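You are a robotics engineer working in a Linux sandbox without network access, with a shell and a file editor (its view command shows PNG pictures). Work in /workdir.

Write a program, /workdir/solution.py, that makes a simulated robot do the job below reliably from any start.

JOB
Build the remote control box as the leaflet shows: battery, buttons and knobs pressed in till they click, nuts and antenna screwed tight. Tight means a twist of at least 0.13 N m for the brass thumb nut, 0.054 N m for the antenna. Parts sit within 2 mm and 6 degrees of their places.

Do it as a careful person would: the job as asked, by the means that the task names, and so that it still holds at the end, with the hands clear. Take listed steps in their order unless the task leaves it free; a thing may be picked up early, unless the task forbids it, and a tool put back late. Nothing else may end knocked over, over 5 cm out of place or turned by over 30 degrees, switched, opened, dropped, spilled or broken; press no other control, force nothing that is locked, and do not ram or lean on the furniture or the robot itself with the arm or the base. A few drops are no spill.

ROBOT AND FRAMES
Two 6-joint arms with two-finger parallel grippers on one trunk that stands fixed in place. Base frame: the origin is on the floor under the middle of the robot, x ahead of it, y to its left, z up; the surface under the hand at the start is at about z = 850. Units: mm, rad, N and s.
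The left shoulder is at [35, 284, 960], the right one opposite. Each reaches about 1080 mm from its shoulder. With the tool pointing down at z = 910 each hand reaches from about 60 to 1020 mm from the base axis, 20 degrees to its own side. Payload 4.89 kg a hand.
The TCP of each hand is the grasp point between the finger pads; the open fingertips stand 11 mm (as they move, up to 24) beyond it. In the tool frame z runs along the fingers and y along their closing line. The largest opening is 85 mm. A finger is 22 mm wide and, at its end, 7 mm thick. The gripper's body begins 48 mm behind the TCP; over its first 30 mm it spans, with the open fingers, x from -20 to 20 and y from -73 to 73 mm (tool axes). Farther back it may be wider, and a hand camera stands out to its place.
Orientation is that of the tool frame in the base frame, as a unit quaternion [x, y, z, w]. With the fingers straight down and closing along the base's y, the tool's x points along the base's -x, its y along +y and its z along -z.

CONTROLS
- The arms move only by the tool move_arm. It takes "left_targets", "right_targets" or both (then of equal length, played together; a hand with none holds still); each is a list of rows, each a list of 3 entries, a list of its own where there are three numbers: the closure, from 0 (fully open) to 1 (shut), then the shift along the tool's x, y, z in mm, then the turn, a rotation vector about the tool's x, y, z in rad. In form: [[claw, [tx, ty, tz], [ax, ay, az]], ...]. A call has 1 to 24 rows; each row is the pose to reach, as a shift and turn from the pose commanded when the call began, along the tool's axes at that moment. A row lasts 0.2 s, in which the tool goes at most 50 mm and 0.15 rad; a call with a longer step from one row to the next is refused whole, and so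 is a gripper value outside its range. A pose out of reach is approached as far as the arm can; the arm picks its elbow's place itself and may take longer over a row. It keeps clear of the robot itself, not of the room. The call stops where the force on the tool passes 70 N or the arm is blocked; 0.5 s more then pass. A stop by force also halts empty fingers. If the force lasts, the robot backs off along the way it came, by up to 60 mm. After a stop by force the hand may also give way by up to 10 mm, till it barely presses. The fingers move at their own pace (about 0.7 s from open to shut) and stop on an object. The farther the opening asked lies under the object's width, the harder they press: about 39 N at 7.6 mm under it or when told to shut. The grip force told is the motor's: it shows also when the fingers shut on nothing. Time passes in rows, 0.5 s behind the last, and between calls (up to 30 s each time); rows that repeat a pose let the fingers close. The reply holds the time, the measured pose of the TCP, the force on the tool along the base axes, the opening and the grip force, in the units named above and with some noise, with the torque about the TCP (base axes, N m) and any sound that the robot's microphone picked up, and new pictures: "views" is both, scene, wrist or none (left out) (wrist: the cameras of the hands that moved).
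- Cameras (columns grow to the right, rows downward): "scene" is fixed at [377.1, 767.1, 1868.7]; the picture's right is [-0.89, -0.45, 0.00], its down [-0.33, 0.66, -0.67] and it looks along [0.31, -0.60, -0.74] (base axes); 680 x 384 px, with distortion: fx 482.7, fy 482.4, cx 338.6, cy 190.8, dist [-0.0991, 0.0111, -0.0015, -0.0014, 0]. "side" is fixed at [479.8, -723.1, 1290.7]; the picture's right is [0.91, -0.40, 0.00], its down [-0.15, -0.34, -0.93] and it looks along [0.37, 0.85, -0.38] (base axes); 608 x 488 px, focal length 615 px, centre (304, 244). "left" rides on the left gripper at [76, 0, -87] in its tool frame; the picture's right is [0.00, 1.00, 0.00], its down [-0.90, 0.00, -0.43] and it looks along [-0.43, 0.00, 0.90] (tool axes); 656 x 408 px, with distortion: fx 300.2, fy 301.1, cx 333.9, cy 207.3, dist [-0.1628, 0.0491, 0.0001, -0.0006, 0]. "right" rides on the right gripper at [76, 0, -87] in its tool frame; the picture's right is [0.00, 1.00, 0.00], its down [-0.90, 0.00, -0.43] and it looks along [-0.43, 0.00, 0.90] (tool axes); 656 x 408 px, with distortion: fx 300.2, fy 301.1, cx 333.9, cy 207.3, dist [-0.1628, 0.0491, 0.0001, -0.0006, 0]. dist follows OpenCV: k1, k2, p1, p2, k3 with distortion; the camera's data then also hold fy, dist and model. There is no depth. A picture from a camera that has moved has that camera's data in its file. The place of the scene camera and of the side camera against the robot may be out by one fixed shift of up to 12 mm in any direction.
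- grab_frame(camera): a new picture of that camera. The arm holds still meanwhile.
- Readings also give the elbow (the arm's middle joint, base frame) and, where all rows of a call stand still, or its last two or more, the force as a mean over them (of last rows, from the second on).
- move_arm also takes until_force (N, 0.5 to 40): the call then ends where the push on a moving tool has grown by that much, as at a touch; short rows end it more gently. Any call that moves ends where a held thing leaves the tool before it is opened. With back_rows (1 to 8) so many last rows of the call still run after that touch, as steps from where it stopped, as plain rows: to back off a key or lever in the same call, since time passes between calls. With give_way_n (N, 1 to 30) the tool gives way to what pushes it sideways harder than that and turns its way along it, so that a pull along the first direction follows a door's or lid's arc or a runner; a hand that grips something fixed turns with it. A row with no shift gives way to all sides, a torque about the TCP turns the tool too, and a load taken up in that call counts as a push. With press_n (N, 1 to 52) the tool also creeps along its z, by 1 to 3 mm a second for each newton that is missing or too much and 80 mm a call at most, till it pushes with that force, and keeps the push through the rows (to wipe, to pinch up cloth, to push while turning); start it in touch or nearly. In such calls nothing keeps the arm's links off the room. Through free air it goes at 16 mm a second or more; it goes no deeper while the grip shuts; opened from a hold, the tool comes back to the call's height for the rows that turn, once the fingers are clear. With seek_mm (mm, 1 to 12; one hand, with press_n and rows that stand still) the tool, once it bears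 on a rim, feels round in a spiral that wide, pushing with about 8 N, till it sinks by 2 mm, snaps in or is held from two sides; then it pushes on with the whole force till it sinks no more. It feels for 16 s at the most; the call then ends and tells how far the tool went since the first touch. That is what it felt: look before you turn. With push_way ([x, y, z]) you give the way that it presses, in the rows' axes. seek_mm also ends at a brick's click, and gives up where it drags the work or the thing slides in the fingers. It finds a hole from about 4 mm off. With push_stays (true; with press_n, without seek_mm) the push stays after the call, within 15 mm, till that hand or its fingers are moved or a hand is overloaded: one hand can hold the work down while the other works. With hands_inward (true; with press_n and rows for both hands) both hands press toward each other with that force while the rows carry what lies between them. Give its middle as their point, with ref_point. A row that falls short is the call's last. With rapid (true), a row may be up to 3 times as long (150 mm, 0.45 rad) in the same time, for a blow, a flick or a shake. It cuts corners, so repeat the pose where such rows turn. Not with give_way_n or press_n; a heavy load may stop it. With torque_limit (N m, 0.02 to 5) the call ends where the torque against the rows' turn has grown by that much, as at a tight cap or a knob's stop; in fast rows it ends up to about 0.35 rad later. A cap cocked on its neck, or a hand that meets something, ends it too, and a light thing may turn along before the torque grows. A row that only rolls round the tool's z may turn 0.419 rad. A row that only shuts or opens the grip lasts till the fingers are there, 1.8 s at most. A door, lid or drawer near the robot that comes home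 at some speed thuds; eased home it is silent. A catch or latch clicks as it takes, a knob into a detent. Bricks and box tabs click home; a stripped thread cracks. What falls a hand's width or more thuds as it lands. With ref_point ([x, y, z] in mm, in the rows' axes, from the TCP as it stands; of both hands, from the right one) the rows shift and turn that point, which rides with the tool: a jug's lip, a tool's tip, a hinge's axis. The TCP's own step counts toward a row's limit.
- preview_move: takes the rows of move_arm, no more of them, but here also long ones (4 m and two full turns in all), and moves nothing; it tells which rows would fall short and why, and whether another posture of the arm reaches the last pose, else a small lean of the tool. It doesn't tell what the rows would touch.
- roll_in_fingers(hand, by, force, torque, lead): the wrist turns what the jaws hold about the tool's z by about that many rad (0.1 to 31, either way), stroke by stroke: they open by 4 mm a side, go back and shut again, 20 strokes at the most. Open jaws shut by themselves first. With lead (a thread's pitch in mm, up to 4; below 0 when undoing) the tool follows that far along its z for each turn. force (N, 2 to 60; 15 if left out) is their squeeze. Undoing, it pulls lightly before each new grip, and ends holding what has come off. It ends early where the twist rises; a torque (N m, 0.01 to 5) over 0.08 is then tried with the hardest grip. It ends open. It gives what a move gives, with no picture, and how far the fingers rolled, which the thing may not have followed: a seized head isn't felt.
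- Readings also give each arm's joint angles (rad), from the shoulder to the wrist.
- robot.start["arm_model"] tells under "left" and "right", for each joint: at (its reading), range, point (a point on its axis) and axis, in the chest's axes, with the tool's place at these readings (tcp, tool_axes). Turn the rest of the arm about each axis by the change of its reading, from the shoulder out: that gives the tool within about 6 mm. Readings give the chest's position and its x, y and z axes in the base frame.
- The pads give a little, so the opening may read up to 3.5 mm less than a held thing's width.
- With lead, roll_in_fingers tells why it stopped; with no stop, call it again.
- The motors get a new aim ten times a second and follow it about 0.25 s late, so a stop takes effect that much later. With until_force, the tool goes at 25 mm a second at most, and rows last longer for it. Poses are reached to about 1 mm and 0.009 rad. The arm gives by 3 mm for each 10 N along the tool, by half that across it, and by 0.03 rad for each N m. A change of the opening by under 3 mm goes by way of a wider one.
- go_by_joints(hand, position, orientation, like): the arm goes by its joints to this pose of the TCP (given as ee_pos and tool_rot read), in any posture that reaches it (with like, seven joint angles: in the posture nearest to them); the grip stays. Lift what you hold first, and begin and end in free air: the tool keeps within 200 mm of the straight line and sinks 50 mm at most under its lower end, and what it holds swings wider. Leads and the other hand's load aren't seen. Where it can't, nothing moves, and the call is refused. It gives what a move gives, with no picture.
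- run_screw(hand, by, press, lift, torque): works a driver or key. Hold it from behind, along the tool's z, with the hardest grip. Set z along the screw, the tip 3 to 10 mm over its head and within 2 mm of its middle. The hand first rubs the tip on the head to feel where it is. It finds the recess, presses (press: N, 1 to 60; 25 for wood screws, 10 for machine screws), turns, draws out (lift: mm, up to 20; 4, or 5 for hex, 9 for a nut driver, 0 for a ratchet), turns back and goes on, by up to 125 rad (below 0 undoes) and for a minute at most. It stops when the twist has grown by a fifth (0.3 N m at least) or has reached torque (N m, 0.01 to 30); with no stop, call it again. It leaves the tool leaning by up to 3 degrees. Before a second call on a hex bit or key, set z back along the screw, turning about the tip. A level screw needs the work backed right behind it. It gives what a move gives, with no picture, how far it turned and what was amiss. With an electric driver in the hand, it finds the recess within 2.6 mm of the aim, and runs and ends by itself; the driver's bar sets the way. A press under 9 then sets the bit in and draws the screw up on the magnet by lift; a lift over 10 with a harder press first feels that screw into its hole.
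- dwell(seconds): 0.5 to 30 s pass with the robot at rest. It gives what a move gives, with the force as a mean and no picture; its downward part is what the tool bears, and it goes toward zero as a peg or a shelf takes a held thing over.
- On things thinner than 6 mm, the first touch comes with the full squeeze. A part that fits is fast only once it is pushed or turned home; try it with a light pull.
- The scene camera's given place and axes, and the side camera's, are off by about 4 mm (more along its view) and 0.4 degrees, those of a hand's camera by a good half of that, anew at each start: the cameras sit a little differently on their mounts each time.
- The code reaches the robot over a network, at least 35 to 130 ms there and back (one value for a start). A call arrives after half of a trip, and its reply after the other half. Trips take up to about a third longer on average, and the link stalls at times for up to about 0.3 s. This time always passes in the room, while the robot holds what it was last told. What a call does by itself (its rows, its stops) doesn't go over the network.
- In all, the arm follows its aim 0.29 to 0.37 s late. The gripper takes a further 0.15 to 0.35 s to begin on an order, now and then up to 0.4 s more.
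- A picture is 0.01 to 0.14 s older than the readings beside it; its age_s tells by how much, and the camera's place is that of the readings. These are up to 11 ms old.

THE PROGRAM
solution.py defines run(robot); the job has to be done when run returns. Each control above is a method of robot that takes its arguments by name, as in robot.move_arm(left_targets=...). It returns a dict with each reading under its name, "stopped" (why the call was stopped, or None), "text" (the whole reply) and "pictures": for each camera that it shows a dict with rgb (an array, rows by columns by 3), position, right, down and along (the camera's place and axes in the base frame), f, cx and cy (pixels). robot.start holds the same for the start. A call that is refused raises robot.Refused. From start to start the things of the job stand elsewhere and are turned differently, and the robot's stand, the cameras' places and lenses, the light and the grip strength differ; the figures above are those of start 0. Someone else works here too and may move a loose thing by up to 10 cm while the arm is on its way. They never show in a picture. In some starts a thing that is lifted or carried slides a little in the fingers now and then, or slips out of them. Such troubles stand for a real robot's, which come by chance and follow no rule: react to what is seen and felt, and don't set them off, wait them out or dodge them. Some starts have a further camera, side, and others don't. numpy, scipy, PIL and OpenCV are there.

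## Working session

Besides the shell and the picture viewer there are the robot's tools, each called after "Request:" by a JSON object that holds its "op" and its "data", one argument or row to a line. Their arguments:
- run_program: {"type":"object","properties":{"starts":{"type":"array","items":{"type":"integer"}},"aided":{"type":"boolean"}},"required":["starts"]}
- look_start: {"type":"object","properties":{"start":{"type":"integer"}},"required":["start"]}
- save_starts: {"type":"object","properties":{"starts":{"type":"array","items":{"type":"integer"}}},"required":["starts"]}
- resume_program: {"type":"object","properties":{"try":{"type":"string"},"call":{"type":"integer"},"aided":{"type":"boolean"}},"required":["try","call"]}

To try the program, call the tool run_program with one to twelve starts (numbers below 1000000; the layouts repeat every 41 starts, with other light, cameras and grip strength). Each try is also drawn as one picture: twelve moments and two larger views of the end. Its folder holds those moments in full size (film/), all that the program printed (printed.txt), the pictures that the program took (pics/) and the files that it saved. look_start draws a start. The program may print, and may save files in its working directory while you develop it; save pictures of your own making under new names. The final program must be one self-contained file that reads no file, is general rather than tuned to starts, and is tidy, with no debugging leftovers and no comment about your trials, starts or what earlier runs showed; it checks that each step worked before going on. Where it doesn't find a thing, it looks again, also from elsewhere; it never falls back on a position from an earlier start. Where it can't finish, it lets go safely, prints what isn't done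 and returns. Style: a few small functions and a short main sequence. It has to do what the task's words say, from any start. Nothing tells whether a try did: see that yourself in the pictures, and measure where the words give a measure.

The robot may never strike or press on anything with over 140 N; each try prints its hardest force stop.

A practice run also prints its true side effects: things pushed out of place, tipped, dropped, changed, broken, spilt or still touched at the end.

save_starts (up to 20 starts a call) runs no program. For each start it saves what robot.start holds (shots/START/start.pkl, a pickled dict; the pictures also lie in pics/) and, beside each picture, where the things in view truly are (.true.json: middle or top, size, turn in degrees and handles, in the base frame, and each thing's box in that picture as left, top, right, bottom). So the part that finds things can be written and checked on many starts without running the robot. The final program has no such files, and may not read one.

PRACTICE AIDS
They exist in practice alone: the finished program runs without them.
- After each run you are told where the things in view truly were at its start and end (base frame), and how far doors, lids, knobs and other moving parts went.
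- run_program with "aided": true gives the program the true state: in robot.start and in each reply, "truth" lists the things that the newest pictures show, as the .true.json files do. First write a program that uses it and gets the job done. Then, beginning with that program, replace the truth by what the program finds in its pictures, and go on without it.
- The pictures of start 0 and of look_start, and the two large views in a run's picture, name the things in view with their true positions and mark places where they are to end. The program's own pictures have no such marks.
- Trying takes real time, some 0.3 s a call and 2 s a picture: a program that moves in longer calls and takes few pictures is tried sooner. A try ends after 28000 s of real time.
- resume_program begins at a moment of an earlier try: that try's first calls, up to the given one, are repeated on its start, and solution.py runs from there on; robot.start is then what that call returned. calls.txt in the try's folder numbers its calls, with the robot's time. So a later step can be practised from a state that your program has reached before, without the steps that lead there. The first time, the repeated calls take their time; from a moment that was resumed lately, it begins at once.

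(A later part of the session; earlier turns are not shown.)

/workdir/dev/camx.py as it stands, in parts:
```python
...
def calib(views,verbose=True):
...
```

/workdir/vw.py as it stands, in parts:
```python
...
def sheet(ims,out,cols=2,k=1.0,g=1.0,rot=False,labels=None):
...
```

```bash
cd /workdir && ls -l --time-style=full-iso solution.py runs/014_start30 | cut -c25-
```

```text
 38506 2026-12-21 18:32:27.424870270 +0000 solution.py



     1444 1970-01-01 00:00:00.000000000 +0000 calls.txt
 11331006 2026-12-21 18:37:17.695081265 +0000 data.pkl
     4096 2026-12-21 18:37:30.975081901 +0000 film
  1536944 1970-01-01 00:00:00.000000000 +0000 film.png
        9 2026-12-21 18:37:16.791081222 +0000 log.txt
     4096 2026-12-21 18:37:10.753360429 +0000 pics
        0 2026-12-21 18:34:15.394908464 +0000 printed.txt
    38506 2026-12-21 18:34:14.013870636 +0000 solution.py
```

Request:
{"op": "run_program", "data": {
  "starts": [0,3,4,8,14,15,21,22,27],
  "aided": true
}}

```text
start 0: the program ran to its end; ended at 105 s after 73 calls; force stops 0; side effects: none; picture: runs/015_start0/film.png
truly, at the start (base frame, mm): front panel middle [758.0, 302.0, 881.0], turned -2.0 degrees; nine-volt battery middle [760.0, -179.0, 868.0], turned -19.0 degrees; brass thumb nut middle [1052.0, -189.0, 856.0], turned 122.0 degrees; brass thumb nut middle [847.0, -10.0, 865.0], turned -79.0 degrees; green push button middle [789.0, -45.0, 873.0], turned -4.0 degrees; yellow push button middle [890.0, -15.0, 873.0], turned -90.0 degrees; red push button middle [899.0, -144.0, 873.0], turned -165.0 degrees; blue push button middle [989.0, -184.0, 864.0], turned 25.0 degrees; encoder knob middle [849.0, -313.0, 858.0], turned 49.0 degrees; encoder knob middle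 [799.0, -287.0, 858.0], turned 163.0 degrees; encoder knob middle [875.0, -204.0, 858.0], turned -4.0 degrees; antenna middle [830.0, -165.0, 892.0], turned -90.0 degrees; control case middle [828.0, 120.0, 886.0], turned -90.0 degrees; green project board middle [828.0, 120.0, 861.0], turned -90.0 degrees
truly, at the end (base frame, mm): front panel middle [758.0, 302.0, 881.0], turned -2.0 degrees; nine-volt battery middle [760.0, -179.0, 868.0], turned -19.0 degrees; brass thumb nut middle [1052.0, -189.0, 856.0], turned 122.0 degrees; brass thumb nut middle [847.0, -10.0, 865.0], turned -79.0 degrees; green push button middle [789.0, -45.0, 873.0], turned -4.0 degrees; yellow push button middle [890.0, -15.0, 873.0], turned -90.0 degrees; red push button middle [899.0, -144.0, 873.0], turned -165.0 degrees; blue push button middle [989.0, -184.0, 864.0], turned 25.0 degrees; encoder knob middle [849.0, -313.0, 858.0], turned 49.0 degrees; encoder knob middle [799.0, -287.0, 858.0], turned 163.0 degrees; encoder knob middle [875.0, -204.0, 858.0], turned -4.0 degrees; antenna middle [830.0, -165.0, 892.0], turned -90.0 degrees; sweep button middle [787.0, 508.0, 883.0], slid to -0.0 (shut 0.0, open 3.0); servo tester switch middle [787.0, 544.0, 882.0], turned to -12.0 degrees (shut -12.0, open 12.0); servo angle dial middle [791.0, 588.0, 889.0], turned to -0.0 degrees (shut -90.0, open 90.0)
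truly, parts that move: third-lowest-row centre-right drawer slides from 0 (shut) to 118 (open) mm: 0 at the start, 0 to 0 on the way, 0 at the end; sweep button slides from 0 (shut) to 3 (open) mm: -0 at the start, -0 to -0 on the way, -0 at the end; servo tester switch turns from -12 (shut) to 12 (open) degrees: -12 at the start, -12 to -12 on the way, -12 at the end; servo angle dial turns from -90 (shut) to 90 (open) degrees: -0 at the start, -0 to -0 on the way, -0 at the end; fourth-lowest-row far-right drawer slides from 0 (shut) to 118 (open) mm: 0 at the start, 0 to 0 on the way, 0 at the end; fifth-lowest-row far-right drawer slides from 0 (shut) to 118 (open) mm: 4 at the start, 4 to 4 on the way, 4 at the end; motors drawer slides from 0 (shut) to 118 (open) mm: 0 at the start, 0 to 0 on the way, 0 at the end; third-lowest-row far-right drawer slides from 0 (shut) to 118 (open) mm: 0 at the start, 0 to 0 on the way, 0 at the end

start 3: the program ran to its end; ended at 102 s after 73 calls; force stops 0; side effects: none; picture: runs/015_start3/film.png
truly, at the start (base frame, mm): front panel middle [890.0, 72.0, 884.0], turned -135.0 degrees; nine-volt battery middle [554.0, -225.0, 868.0], turned 121.0 degrees; brass thumb nut middle [600.0, -133.0, 865.0], turned -135.0 degrees; brass thumb nut middle [677.0, -188.0, 865.0], turned 56.0 degrees; green push button middle [664.0, -350.0, 864.0], turned 91.0 degrees; yellow push button middle [570.0, -469.0, 864.0], turned 82.0 degrees; red push button middle [503.0, -373.0, 864.0], turned -46.0 degrees; blue push button middle [551.0, -369.0, 863.0], turned -12.0 degrees; encoder knob middle [428.0, -310.0, 858.0], turned 108.0 degrees; encoder knob middle [719.0, -443.0, 858.0], turned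 -142.0 degrees; encoder knob middle [464.0, -335.0, 858.0], turned -116.0 degrees; antenna middle [541.0, -279.0, 892.0], turned -135.0 degrees; fifth-lowest-row far-right drawer middle [888.0, -476.0, 1112.0], slid to 4.0 (shut 0.0, open 118.0); fourth-lowest-row far-right drawer middle [891.0, -479.0, 1067.0], slid to 0.0 (shut 0.0, open 118.0); motors drawer middle [891.0, -479.0, 1157.0], slid to 0.0 (shut 0.0, open 118.0); breadboard middle [899.0, -444.0, 1195.0], turned -141.0 degrees
truly, at the end (base frame, mm): front panel middle [890.0, 72.0, 884.0], turned -135.0 degrees; nine-volt battery middle [554.0, -225.0, 868.0], turned 121.0 degrees; brass thumb nut middle [600.0, -133.0, 865.0], turned -135.0 degrees; brass thumb nut middle [677.0, -188.0, 865.0], turned 56.0 degrees; green push button middle [664.0, -350.0, 864.0], turned 91.0 degrees; yellow push button middle [570.0, -469.0, 864.0], turned 82.0 degrees; red push button middle [503.0, -373.0, 864.0], turned -46.0 degrees; blue push button middle [551.0, -369.0, 863.0], turned -12.0 degrees; encoder knob middle [428.0, -310.0, 858.0], turned 108.0 degrees; encoder knob middle [719.0, -443.0, 858.0], turned -142.0 degrees; encoder knob middle [464.0, -335.0, 858.0], turned -116.0 degrees; antenna middle [541.0, -279.0, 892.0], turned -135.0 degrees; light switch middle [821.0, -671.0, 1111.0], turned to 26.0 degrees (shut -26.0, open 26.0); fifth-lowest-row far-right drawer middle [888.0, -476.0, 1112.0], slid to 4.0 (shut 0.0, open 118.0); motors drawer middle [891.0, -479.0, 1157.0], slid to 0.0 (shut 0.0, open 118.0); fourth-lowest-row far-right drawer middle [891.0, -479.0, 1067.0], slid to 0.0 (shut 0.0, open 118.0)
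truly, parts that move: fifth-lowest-row far-right drawer slides from 0 (shut) to 118 (open) mm: 4 at the start, 4 to 4 on the way, 4 at the end; fourth-lowest-row far-right drawer slides from 0 (shut) to 118 (open) mm: 0 at the start, 0 to 0 on the way, 0 at the end; motors drawer slides from 0 (shut) to 118 (open) mm: 0 at the start, 0 to 0 on the way, 0 at the end; third-lowest-row centre-right drawer slides from 0 (shut) to 118 (open) mm: 0 at the start, 0 to 0 on the way, 0 at the end; sweep button slides from 0 (shut) to 3 (open) mm: -0 at the start, -0 to -0 on the way, -0 at the end; third-lowest-row far-right drawer slides from 0 (shut) to 118 (open) mm: 0 at the start, 0 to 0 on the way, 0 at the end; second-lowest-row far-right drawer slides from 0 (shut) to 118 (open) mm: 0 at the start, 0 to 0 on the way, 0 at the end; bottom-row far-right drawer slides from 0 (shut) to 118 (open) mm: 0 at the start, 0 to 0 on the way, 0 at the end

start 4: the program ran to its end; ended at 104 s after 73 calls; force stops 0; side effects: none; picture: runs/015_start4/film.png
truly, at the start (base frame, mm): front panel middle [928.0, 272.0, 882.0], turned -159.0 degrees; nine-volt battery middle [578.0, -86.0, 868.0], turned -131.0 degrees; brass thumb nut middle [718.0, -222.0, 856.0], turned 176.0 degrees; brass thumb nut middle [528.0, -193.0, 856.0], turned 67.0 degrees; green push button middle [570.0, -218.0, 864.0], turned 142.0 degrees; yellow push button middle [736.0, -87.0, 873.0], turned 93.0 degrees; red push button middle [632.0, -28.0, 873.0], turned -47.0 degrees; blue push button middle [495.0, -142.0, 864.0], turned -80.0 degrees; encoder knob middle [676.0, -229.0, 860.0], turned -148.0 degrees; encoder knob middle [714.0, -138.0, 867.0], turned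 161.0 degrees; encoder knob middle [693.0, -289.0, 858.0], turned 83.0 degrees; antenna middle [612.0, -138.0, 892.0], turned -135.0 degrees
truly, at the end (base frame, mm): front panel middle [928.0, 272.0, 882.0], turned -159.0 degrees; nine-volt battery middle [578.0, -86.0, 868.0], turned -131.0 degrees; brass thumb nut middle [718.0, -222.0, 856.0], turned 176.0 degrees; brass thumb nut middle [528.0, -193.0, 856.0], turned 67.0 degrees; green push button middle [570.0, -218.0, 864.0], turned 142.0 degrees; yellow push button middle [736.0, -87.0, 873.0], turned 93.0 degrees; red push button middle [632.0, -28.0, 873.0], turned -47.0 degrees; blue push button middle [495.0, -142.0, 864.0], turned -80.0 degrees; encoder knob middle [676.0, -229.0, 860.0], turned -148.0 degrees; encoder knob middle [714.0, -138.0, 867.0], turned 161.0 degrees; encoder knob middle [693.0, -289.0, 858.0], turned 83.0 degrees; antenna middle [612.0, -138.0, 892.0], turned -135.0 degrees; door lever middle [699.0, -762.0, 940.0], turned to -0.0 degrees (shut 0.0, open 40.0)
truly, parts that move: door lever turns from 0 (shut) to 40 (open) degrees: -0 at the start, -0 to -0 on the way, -0 at the end; fourth-lowest-row fifth-from-left drawer slides from 0 (shut) to 118 (open) mm: 0 at the start, 0 to 0 on the way, 0 at the end; sweep button slides from 0 (shut) to 3 (open) mm: -0 at the start, -0 to -0 on the way, -0 at the end; servo tester switch turns from -12 (shut) to 12 (open) degrees: -12 at the start, -12 to -12 on the way, -12 at the end; fifth-lowest-row far-right drawer slides from 0 (shut) to 118 (open) mm: 4 at the start, 4 to 4 on the way, 4 at the end; fourth-lowest-row far-right drawer slides from 0 (shut) to 118 (open) mm: 0 at the start, 0 to 0 on the way, 0 at the end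; motors drawer slides from 0 (shut) to 118 (open) mm: 0 at the start, 0 to 0 on the way, 0 at the end; third-lowest-row far-right drawer slides from 0 (shut) to 118 (open) mm: 0 at the start, 0 to 0 on the way, 0 at the end

start 8: the program ran to its end; ended at 105 s after 73 calls; force stops 0; side effects: none; picture: runs/015_start8/film.png
truly, at the start (base frame, mm): front panel middle [916.0, 136.0, 881.0], turned -100.0 degrees; nine-volt battery middle [533.0, -256.0, 864.0], turned -30.0 degrees; brass thumb nut middle [769.0, -406.0, 856.0], turned -152.0 degrees; brass thumb nut middle [651.0, -175.0, 865.0], turned -168.0 degrees; green push button middle [689.0, -286.0, 873.0], turned -135.0 degrees; yellow push button middle [561.0, -402.0, 864.0], turned 168.0 degrees; red push button middle [725.0, -251.0, 873.0], turned -135.0 degrees; blue push button middle [582.0, -306.0, 864.0], turned -163.0 degrees; encoder knob middle [667.0, -392.0, 858.0], turned -161.0 degrees; encoder knob middle [655.0, -239.0, 867.0], turned 125.0 degrees; encoder knob middle [698.0, -335.0, 862.0], turned 155.0 degrees; antenna middle [612.0, -279.0, 892.0], turned -135.0 degrees; control case middle [812.0, -76.0, 886.0], turned -135.0 degrees; green project board middle [812.0, -76.0, 861.0], turned -135.0 degrees
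truly, at the end (base frame, mm): front panel middle [916.0, 136.0, 881.0], turned -100.0 degrees; nine-volt battery middle [533.0, -256.0, 864.0], turned -30.0 degrees; brass thumb nut middle [769.0, -406.0, 856.0], turned -152.0 degrees; brass thumb nut middle [651.0, -175.0, 865.0], turned -168.0 degrees; green push button middle [689.0, -286.0, 873.0], turned -135.0 degrees; yellow push button middle [561.0, -402.0, 864.0], turned 168.0 degrees; red push button middle [725.0, -251.0, 873.0], turned -135.0 degrees; blue push button middle [582.0, -306.0, 864.0], turned -163.0 degrees; encoder knob middle [667.0, -392.0, 858.0], turned -161.0 degrees; encoder knob middle [655.0, -239.0, 867.0], turned 125.0 degrees; encoder knob middle [698.0, -335.0, 862.0], turned 155.0 degrees; antenna middle [612.0, -279.0, 892.0], turned -135.0 degrees
truly, parts that move: sweep button slides from 0 (shut) to 3 (open) mm: -0 at the start, -0 to -0 on the way, -0 at the end; servo tester switch turns from -12 (shut) to 12 (open) degrees: -12 at the start, -12 to -12 on the way, -12 at the end; fourth-lowest-row far-right drawer slides from 0 (shut) to 118 (open) mm: 0 at the start, 0 to 0 on the way, 0 at the end; fifth-lowest-row far-right drawer slides from 0 (shut) to 118 (open) mm: 4 at the start, 4 to 4 on the way, 4 at the end; motors drawer slides from 0 (shut) to 118 (open) mm: 0 at the start, 0 to 0 on the way, 0 at the end; second-lowest-row far-right drawer slides from 0 (shut) to 118 (open) mm: 0 at the start, 0 to 0 on the way, 0 at the end

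start 14: the program ran to its end; ended at 110 s after 73 calls; force stops 0; side effects: none; picture: runs/015_start14/film.png
truly, at the start (base frame, mm): front panel middle [957.0, 236.0, 881.0], turned -55.0 degrees; nine-volt battery middle [550.0, -204.0, 859.0], turned 86.0 degrees; brass thumb nut middle [641.0, -112.0, 865.0], turned -86.0 degrees; brass thumb nut middle [690.0, -124.0, 865.0], turned 58.0 degrees; green push button middle [789.0, -308.0, 864.0], turned 176.0 degrees; yellow push button middle [692.0, -49.0, 873.0], turned -147.0 degrees; red push button middle [736.0, -344.0, 864.0], turned -26.0 degrees; blue push button middle [721.0, -89.0, 873.0], turned 118.0 degrees; encoder knob middle [982.0, 70.0, 867.0], turned -70.0 degrees; encoder knob middle [720.0, -162.0, 867.0], turned 71.0 degrees; encoder knob middle [630.0, -211.0, 858.0], turned 69.0 degrees; antenna middle [647.0, -173.0, 892.0], turned -135.0 degrees
truly, at the end (base frame, mm): front panel middle [957.0, 236.0, 881.0], turned -55.0 degrees; nine-volt battery middle [550.0, -204.0, 859.0], turned 86.0 degrees; brass thumb nut middle [641.0, -112.0, 865.0], turned -86.0 degrees; brass thumb nut middle [690.0, -124.0, 865.0], turned 58.0 degrees; green push button middle [789.0, -308.0, 864.0], turned 176.0 degrees; yellow push button middle [692.0, -49.0, 873.0], turned -147.0 degrees; red push button middle [736.0, -344.0, 864.0], turned -26.0 degrees; blue push button middle [721.0, -89.0, 873.0], turned 118.0 degrees; encoder knob middle [982.0, 70.0, 867.0], turned -70.0 degrees; encoder knob middle [720.0, -162.0, 867.0], turned 71.0 degrees; encoder knob middle [630.0, -211.0, 858.0], turned 69.0 degrees; antenna middle [647.0, -173.0, 892.0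], turned -135.0 degrees
truly, parts that move: sweep button slides from 0 (shut) to 3 (open) mm: -0 at the start, -0 to -0 on the way, -0 at the end; servo tester switch turns from -12 (shut) to 12 (open) degrees: -12 at the start, -12 to -12 on the way, -12 at the end; fourth-lowest-row far-right drawer slides from 0 (shut) to 118 (open) mm: 0 at the start, 0 to 0 on the way, 0 at the end; fifth-lowest-row far-right drawer slides from 0 (shut) to 118 (open) mm: 4 at the start, 4 to 4 on the way, 4 at the end; second-lowest-row far-right drawer slides from 0 (shut) to 118 (open) mm: 0 at the start, 0 to 0 on the way, 0 at the end; bottom-row far-right drawer slides from 0 (shut) to 118 (open) mm: 0 at the start, 0 to 0 on the way, 0 at the end; third-lowest-row far-right drawer slides from 0 (shut) to 118 (open) mm: 0 at the start, 0 to 0 on the way, 0 at the end

start 15: the program ran to its end; ended at 98 s after 73 calls; force stops 0; side effects: none; picture: runs/015_start15/film.png
truly, at the start (base frame, mm): front panel middle [885.0, 88.0, 883.0], turned 121.0 degrees; nine-volt battery middle [540.0, -279.0, 868.0], turned -37.0 degrees; brass thumb nut middle [591.0, -377.0, 859.0], turned -101.0 degrees; brass thumb nut middle [497.0, -351.0, 856.0], turned 54.0 degrees; green push button middle [627.0, -196.0, 873.0], turned -63.0 degrees; yellow push button middle [725.0, -251.0, 873.0], turned -135.0 degrees; red push button middle [636.0, -256.0, 873.0], turned 15.0 degrees; blue push button middle [726.0, -463.0, 864.0], turned 73.0 degrees; encoder knob middle [677.0, -360.0, 858.0], turned -69.0 degrees; encoder knob middle [551.0, -342.0, 862.0], turned 51.0 degrees; encoder knob middle [652.0, -424.0, 858.0], turned -86.0 degrees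; antenna middle [576.0, -315.0, 892.0], turned -135.0 degrees; fifth-lowest-row far-right drawer middle [924.0, -511.0, 1112.0], slid to 4.0 (shut 0.0, open 118.0); fourth-lowest-row far-right drawer middle [926.0, -514.0, 1067.0], slid to 0.0 (shut 0.0, open 118.0); motors drawer middle [926.0, -514.0, 1157.0], slid to 0.0 (shut 0.0, open 118.0); breadboard middle [934.0, -480.0, 1195.0], turned -141.0 degrees
truly, at the end (base frame, mm): front panel middle [885.0, 88.0, 883.0], turned 121.0 degrees; nine-volt battery middle [540.0, -279.0, 868.0], turned -37.0 degrees; brass thumb nut middle [591.0, -377.0, 859.0], turned -101.0 degrees; brass thumb nut middle [497.0, -351.0, 856.0], turned 54.0 degrees; green push button middle [627.0, -196.0, 873.0], turned -63.0 degrees; yellow push button middle [725.0, -251.0, 873.0], turned -135.0 degrees; red push button middle [636.0, -256.0, 873.0], turned 15.0 degrees; blue push button middle [706.0, -511.0, 864.0], turned 74.0 degrees; encoder knob middle [677.0, -360.0, 858.0], turned -69.0 degrees; encoder knob middle [551.0, -342.0, 862.0], turned 51.0 degrees; encoder knob middle [652.0, -424.0, 858.0], turned -86.0 degrees; antenna middle [576.0, -315.0, 892.0], turned -135.0 degrees
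truly, parts that move: fifth-lowest-row far-right drawer slides from 0 (shut) to 118 (open) mm: 4 at the start, 4 to 4 on the way, 4 at the end; fourth-lowest-row far-right drawer slides from 0 (shut) to 118 (open) mm: 0 at the start, 0 to 0 on the way, 0 at the end; motors drawer slides from 0 (shut) to 118 (open) mm: 0 at the start, 0 to 0 on the way, 0 at the end; sweep button slides from 0 (shut) to 3 (open) mm: -0 at the start, -0 to -0 on the way, -0 at the end; servo tester switch turns from -12 (shut) to 12 (open) degrees: -12 at the start, -12 to -12 on the way, -12 at the end; second-lowest-row far-right drawer slides from 0 (shut) to 118 (open) mm: 0 at the start, 0 to 0 on the way, 0 at the end; third-lowest-row far-right drawer slides from 0 (shut) to 118 (open) mm: 0 at the start, 0 to 0 on the way, 0 at the end; bottom-row far-right drawer slides from 0 (shut) to 118 (open) mm: 0 at the start, 0 to 0 on the way, 0 at the end

start 21: the program ran to its end; ended at 99 s after 73 calls; force stops 0; side effects: none; picture: runs/015_start21/film.png
truly, at the start (base frame, mm): front panel middle [778.0, 280.0, 884.0], turned -90.0 degrees; nine-volt battery middle [720.0, -202.0, 868.0], turned -86.0 degrees; brass thumb nut middle [878.0, -188.0, 858.0], turned -16.0 degrees; brass thumb nut middle [804.0, -284.0, 856.0], turned -127.0 degrees; green push button middle [845.0, -264.0, 863.0], turned 150.0 degrees; yellow push button middle [840.0, -65.0, 873.0], turned -90.0 degrees; red push button middle [792.0, -114.0, 873.0], turned 48.0 degrees; blue push button middle [838.0, -336.0, 864.0], turned 125.0 degrees; encoder knob middle [966.0, -193.0, 858.0], turned -169.0 degrees; encoder knob middle [922.0, -170.0, 858.0], turned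 168.0 degrees; encoder knob middle [714.0, -147.0, 867.0], turned -22.0 degrees; antenna middle [780.0, -215.0, 892.0], turned -90.0 degrees; control case middle [778.0, 70.0, 886.0], turned -90.0 degrees; green project board middle [778.0, 70.0, 861.0], turned -90.0 degrees
truly, at the end (base frame, mm): front panel middle [778.0, 280.0, 884.0], turned -90.0 degrees; nine-volt battery middle [720.0, -202.0, 868.0], turned -86.0 degrees; brass thumb nut middle [878.0, -188.0, 858.0], turned -16.0 degrees; brass thumb nut middle [804.0, -284.0, 856.0], turned -127.0 degrees; green push button middle [845.0, -264.0, 863.0], turned 150.0 degrees; yellow push button middle [840.0, -65.0, 873.0], turned -90.0 degrees; red push button middle [792.0, -114.0, 873.0], turned 48.0 degrees; blue push button middle [838.0, -336.0, 864.0], turned 125.0 degrees; encoder knob middle [966.0, -193.0, 858.0], turned -169.0 degrees; encoder knob middle [922.0, -170.0, 858.0], turned 168.0 degrees; encoder knob middle [714.0, -147.0, 867.0], turned -22.0 degrees; antenna middle [780.0, -215.0, 892.0], turned -90.0 degrees; sweep button middle [737.0, 458.0, 883.0], slid to -0.0 (shut 0.0, open 3.0); servo tester switch middle [737.0, 494.0, 882.0], turned to -12.0 degrees (shut -12.0, open 12.0); servo angle dial middle [741.0, 538.0, 889.0], turned to -0.0 degrees (shut -90.0, open 90.0); jumper wire middle [707.0, 578.0, 852.0], turned 50.0 degrees
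truly, parts that move: fourth-lowest-row fifth-from-left drawer slides from 0 (shut) to 118 (open) mm: 0 at the start, 0 to 0 on the way, 0 at the end; sweep button slides from 0 (shut) to 3 (open) mm: -0 at the start, -0 to -0 on the way, -0 at the end; servo tester switch turns from -12 (shut) to 12 (open) degrees: -12 at the start, -12 to -12 on the way, -12 at the end; servo angle dial turns from -90 (shut) to 90 (open) degrees: -0 at the start, -0 to -0 on the way, -0 at the end; fourth-lowest-row far-right drawer slides from 0 (shut) to 118 (open) mm: 0 at the start, 0 to 0 on the way, 0 at the end; fifth-lowest-row far-right drawer slides from 0 (shut) to 118 (open) mm: 4 at the start, 4 to 4 on the way, 4 at the end; motors drawer slides from 0 (shut) to 118 (open) mm: 0 at the start, 0 to 0 on the way, 0 at the end; third-lowest-row far-right drawer slides from 0 (shut) to 118 (open) mm: 0 at the start, 0 to 0 on the way, 0 at the end

start 22: the program ran to its end; ended at 102 s after 73 calls; force stops 0; side effects: none; picture: runs/015_start22/film.png
truly, at the start (base frame, mm): front panel middle [678.0, 280.0, 884.0], turned -90.0 degrees; nine-volt battery middle [628.0, -180.0, 868.0], turned 10.0 degrees; brass thumb nut middle [618.0, -70.0, 865.0], turned -90.0 degrees; brass thumb nut middle [640.0, -318.0, 856.0], turned 133.0 degrees; green push button middle [613.0, -112.0, 873.0], turned 100.0 degrees; yellow push button middle [717.0, -115.0, 873.0], turned 178.0 degrees; red push button middle [850.0, -188.0, 864.0], turned 172.0 degrees; blue push button middle [902.0, -193.0, 864.0], turned 58.0 degrees; encoder knob middle [654.0, -61.0, 867.0], turned -152.0 degrees; encoder knob middle [599.0, -264.0, 860.0], turned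 -7.0 degrees; encoder knob middle [768.0, -295.0, 858.0], turned 176.0 degrees; antenna middle [680.0, -215.0, 892.0], turned -90.0 degrees; control case middle [678.0, 70.0, 886.0], turned -90.0 degrees; green project board middle [678.0, 70.0, 861.0], turned -90.0 degrees; sweep button middle [637.0, 458.0, 883.0], slid to -0.0 (shut 0.0, open 3.0); battery pack middle [691.0, 462.0, 896.0], turned -90.0 degrees
truly, at the end (base frame, mm): front panel middle [678.0, 280.0, 884.0], turned -90.0 degrees; nine-volt battery middle [628.0, -180.0, 868.0], turned 10.0 degrees; brass thumb nut middle [618.0, -70.0, 865.0], turned -90.0 degrees; brass thumb nut middle [640.0, -318.0, 856.0], turned 133.0 degrees; green push button middle [613.0, -112.0, 873.0], turned 100.0 degrees; yellow push button middle [717.0, -115.0, 873.0], turned 178.0 degrees; red push button middle [850.0, -188.0, 864.0], turned 172.0 degrees; blue push button middle [902.0, -193.0, 864.0], turned 58.0 degrees; encoder knob middle [654.0, -61.0, 867.0], turned -152.0 degrees; encoder knob middle [599.0, -264.0, 860.0], turned -7.0 degrees; encoder knob middle [768.0, -295.0, 858.0], turned 176.0 degrees; antenna middle [680.0, -215.0, 892.0], turned -90.0 degrees; sweep button middle [637.0, 458.0, 883.0], slid to -0.0 (shut 0.0, open 3.0); servo tester switch middle [637.0, 494.0, 882.0], turned to -12.0 degrees (shut -12.0, open 12.0); servo angle dial middle [641.0, 538.0, 889.0], turned to -0.0 degrees (shut -90.0, open 90.0); jumper wire middle [607.0, 578.0, 852.0], turned 50.0 degrees
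truly, parts that move: sweep button slides from 0 (shut) to 3 (open) mm: -0 at the start, -0 to -0 on the way, -0 at the end; servo tester switch turns from -12 (shut) to 12 (open) degrees: -12 at the start, -12 to -12 on the way, -12 at the end; servo angle dial turns from -90 (shut) to 90 (open) degrees: -0 at the start, -0 to -0 on the way, -0 at the end; fourth-lowest-row far-right drawer slides from 0 (shut) to 118 (open) mm: 0 at the start, 0 to 0 on the way, 0 at the end; fifth-lowest-row far-right drawer slides from 0 (shut) to 118 (open) mm: 4 at the start, 4 to 4 on the way, 4 at the end; second-lowest-row far-right drawer slides from 0 (shut) to 118 (open) mm: 0 at the start, 0 to 0 on the way, 0 at the end

start 27: the program ran to its end; ended at 103 s after 73 calls; force stops 0; side effects: none; picture: runs/015_start27/film.png
truly, at the start (base frame, mm): front panel middle [1031.0, 72.0, 884.0], turned -135.0 degrees; nine-volt battery middle [585.0, -325.0, 859.0], turned -95.0 degrees; brass thumb nut middle [764.0, -138.0, 865.0], turned -67.0 degrees; brass thumb nut middle [771.0, -406.0, 856.0], turned -86.0 degrees; green push button middle [791.0, -260.0, 873.0], turned 34.0 degrees; yellow push button middle [834.0, -392.0, 864.0], turned -163.0 degrees; red push button middle [828.0, -210.0, 873.0], turned -22.0 degrees; blue push button middle [665.0, -236.0, 873.0], turned -131.0 degrees; encoder knob middle [663.0, -386.0, 858.0], turned -16.0 degrees; encoder knob middle [765.0, -222.0, 867.0], turned 165.0 degrees; encoder knob middle [716.0, -324.0, 867.0], turned 7.0 degrees; antenna middle [682.0, -279.0, 892.0], turned -135.0 degrees
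truly, at the end (base frame, mm): front panel middle [1031.0, 72.0, 884.0], turned -135.0 degrees; nine-volt battery middle [585.0, -325.0, 859.0], turned -95.0 degrees; brass thumb nut middle [764.0, -138.0, 865.0], turned -67.0 degrees; brass thumb nut middle [771.0, -406.0, 856.0], turned -86.0 degrees; green push button middle [791.0, -260.0, 873.0], turned 34.0 degrees; yellow push button middle [834.0, -392.0, 864.0], turned -163.0 degrees; red push button middle [828.0, -210.0, 873.0], turned -22.0 degrees; blue push button middle [665.0, -236.0, 873.0], turned -131.0 degrees; encoder knob middle [663.0, -386.0, 858.0], turned -16.0 degrees; encoder knob middle [765.0, -222.0, 867.0], turned 165.0 degrees; encoder knob middle [716.0, -324.0, 867.0], turned 7.0 degrees; antenna middle [682.0, -279.0, 892.0], turned -135.0 degrees
truly, parts that move: sweep button slides from 0 (shut) to 3 (open) mm: -0 at the start, -0 to -0 on the way, -0 at the end; fourth-lowest-row fifth-from-left drawer slides from 0 (shut) to 118 (open) mm: 0 at the start, 0 to 0 on the way, 0 at the end; fifth-lowest-row far-right drawer slides from 0 (shut) to 118 (open) mm: 4 at the start, 4 to 4 on the way, 4 at the end; fourth-lowest-row far-right drawer slides from 0 (shut) to 118 (open) mm: 0 at the start, 0 to 0 on the way, 0 at the end; motors drawer slides from 0 (shut) to 118 (open) mm: 0 at the start, 0 to 0 on the way, 0 at the end; third-lowest-row far-right drawer slides from 0 (shut) to 118 (open) mm: 0 at the start, 0 to 0 on the way, 0 at the end; second-lowest-row far-right drawer slides from 0 (shut) to 118 (open) mm: 0 at the start, 0 to 0 on the way, 0 at the end; bottom-row far-right drawer slides from 0 (shut) to 118 (open) mm: 0 at the start, 0 to 0 on the way, 0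 at the end
```

```bash
cd /workdir; for d in runs/*/; do [ -f $d/data.pkl ] && echo $d $(cat $d/log.txt) $(stat -c %y $d/data.pkl); done
```

```text
runs/014_start30/ views 35 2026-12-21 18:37:17.695081265 +0000
runs/015_start0/ views 35 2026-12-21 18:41:40.871093859 +0000
runs/015_start14/ views 35 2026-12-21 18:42:19.951095730 +0000
runs/015_start15/ views 35 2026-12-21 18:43:00.671097678 +0000
runs/015_start21/ views 35 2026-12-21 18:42:13.695095430 +0000
runs/015_start22/ views 35 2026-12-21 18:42:21.831095820 +0000
runs/015_start27/ views 35 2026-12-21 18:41:34.431093551 +0000
runs/015_start3/ views 35 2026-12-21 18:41:36.647093657 +0000
runs/015_start4/ views 35 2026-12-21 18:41:31.351093404 +0000
runs/015_start8/ views 35 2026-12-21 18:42:24.791095961 +0000
```

```bash
cd /workdir && cat > dev/data.py <<'E'
import pickle,glob,cv2,numpy as np,re
def load(path):
    d=pickle.load(open(path,'rb'))
    for v in d['views']: v['pic']['rgb']=cv2.imdecode(v['pic']['rgb'],1)
    return d
def sets(): return {int(re.search(r'start(\d+)',p).group(1)):p for p in sorted(glob.glob('/workdir/runs/01[45]_*/data.pkl'))}
E
python3 - <<'E'
import sys; sys.path[:0]=['dev','.']
from data import *; from camx import V; from vw import sheet
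ims=[];lab=[]
for s,p in sets().items():
    d=load(p); row=[]
    vs=[v for v in d['views'] if isinstance(v['tag'],tuple)]
    vs=sorted(vs[::2],key=lambda v:v['tag'][0])
    for v in vs:
        u=V(v['pic']).px(v['tag'][1]); h=48
        ims.append(cv2.getRectSubPix(v['pic']['rgb'],(2*h,2*h),tuple(map(float,u)))); lab.append(s)
sheet(ims,'v/s.png',11,1.7,0.8,True,lab)
E
```

```text
(no output)
```

View /workdir/v/s.png

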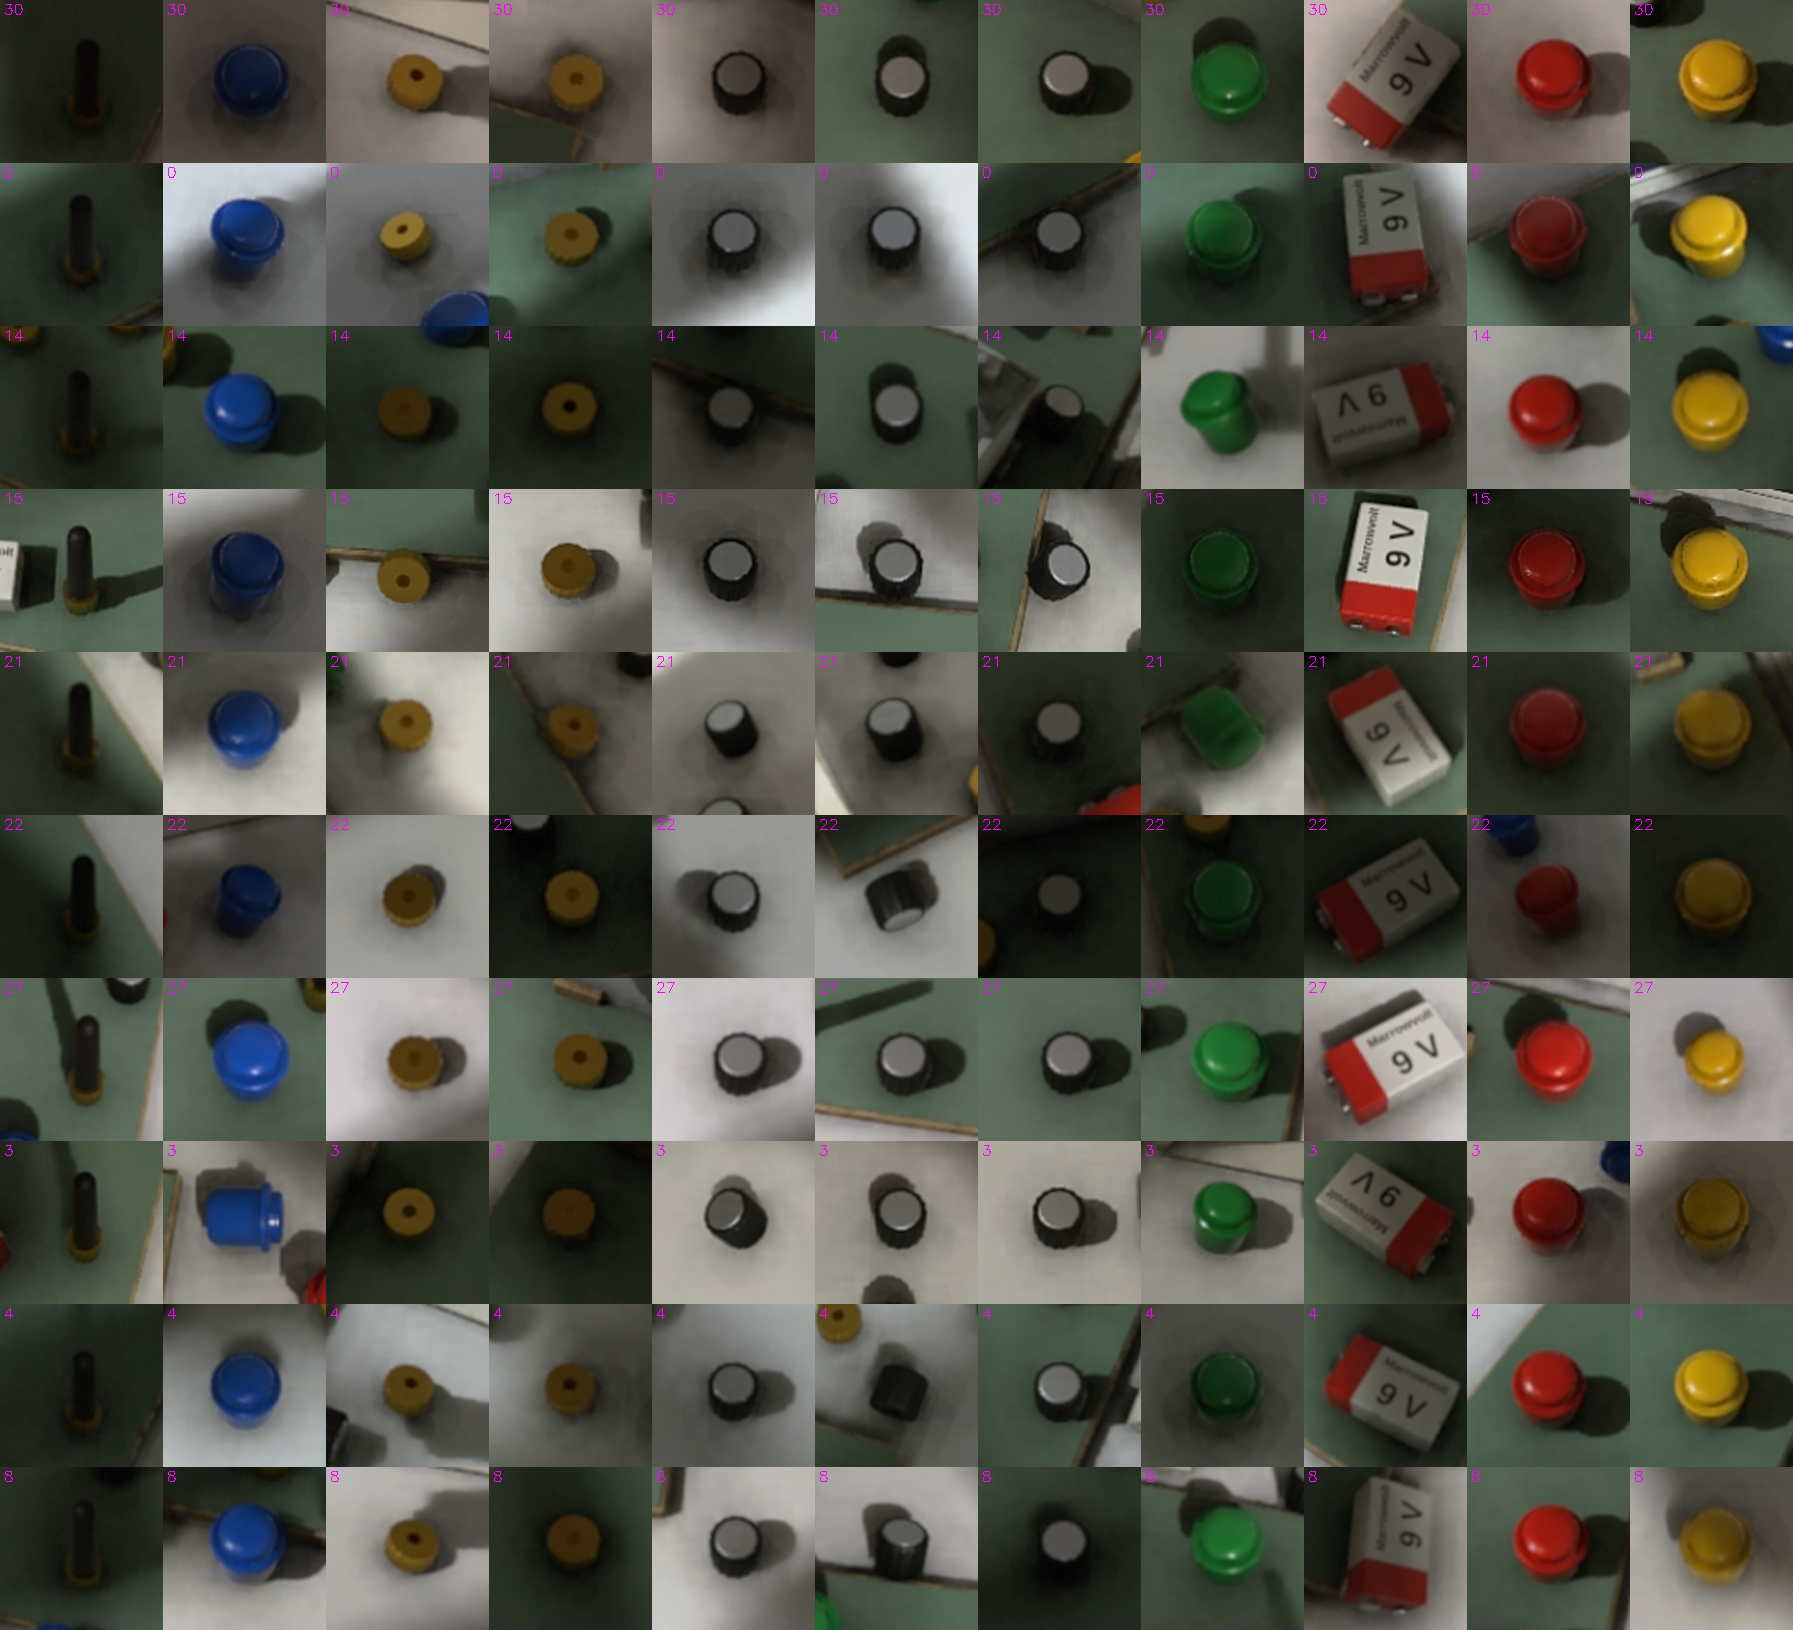

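```bash
cd /workdir && cat > /tmp/c.py <<'E'
import sys; sys.path[:0]=['dev','.']
from data import *; from camx import V,calib; from vw import sheet
import pickle
out={}
for s,p in sets().items():
    d=load(p)
    for arm in ('left','right'):
        vs=[V(v['pic']) for v in d['views'] if v['arm']==arm][:(7 if arm=='left' else 16)]
        print(s,arm,end=' ')
        x=calib(vs,False); print((x*[1,1,1,1000,1000,1000]).round(2)); out[s,arm]=x
pickle.dump(out,open('dev/sift.pkl','wb'))
E
time python3 /tmp/c.py
python3 - <<'E'
import sys; sys.path[:0]=['dev','.']
from data import *; from camx import V; from vw import sheet
ims=[];lab=[]
for s,p in sets().items():
    d=load(p)
    for tag in ('caseL','caseR','panel'):
        v=[v for v in d['views'] if v['tag']==tag][1]
        ims.append(v['pic']['rgb'][20:330,110:560]); lab.append(f'{s} {tag}')
sheet(ims[:24],'v/s.png',4,1.0,0.8,True,lab)
E
```

```text
30 left [ 0.78  2.32  0.28 -4.76  0.66 -4.07]
30 right [ 2.23  0.4   4.38 -0.17  2.19  0.02]
0 left [ 0.74  0.07  1.65 -4.02  2.63 -4.15]
0 right [-1.32 -1.09  0.74  2.02  2.57  1.  ]
14 left [ 1.43 -1.15 -0.29  3.98  1.33  0.26]
14 right [-0.85  2.53 -0.68  2.14 -1.47 -5.78]
15 left [ 1.55  1.18 -0.93  2.3   0.8  -3.08]
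15 right [-1.89 -0.33 -0.23 -1.49  3.39 -0.24]
21 left [  0.79 -82.86 177.45  -1.55   1.53  -1.75]
21 right [-0.23 -1.7  -1.97 -1.99 -2.35 -2.7 ]
22 left [-0.43 -0.81  0.06  2.6  -1.31 -2.17]
22 right [ 0.22  0.46 -0.05 -3.69 -0.53  0.44]
27 left [ 1.8  -0.86  3.11  2.28  0.21  2.68]
27 right [ 1.97  1.92  1.47 -1.57  1.18  0.83]
3 left [ 1.62  3.34 -1.44 -0.12 -1.9  -4.57]
3 right [ 0.74 -2.3  -3.85 -1.04  0.6   0.55]
4 left [ 2.37 -0.53  5.88 -1.97  3.99 -1.79]
4 right [-0.13  1.42 -8.67 -5.52  2.27  2.1 ]
8 left [ 1.1  -1.99  1.94 -1.08 -0.62  1.94]
8 right [ 1.48 -1.63 -1.44 -1.96  0.27  0.3 ]
real	2m5.226s
user	2m32.330s
sys	0m6.337s
```

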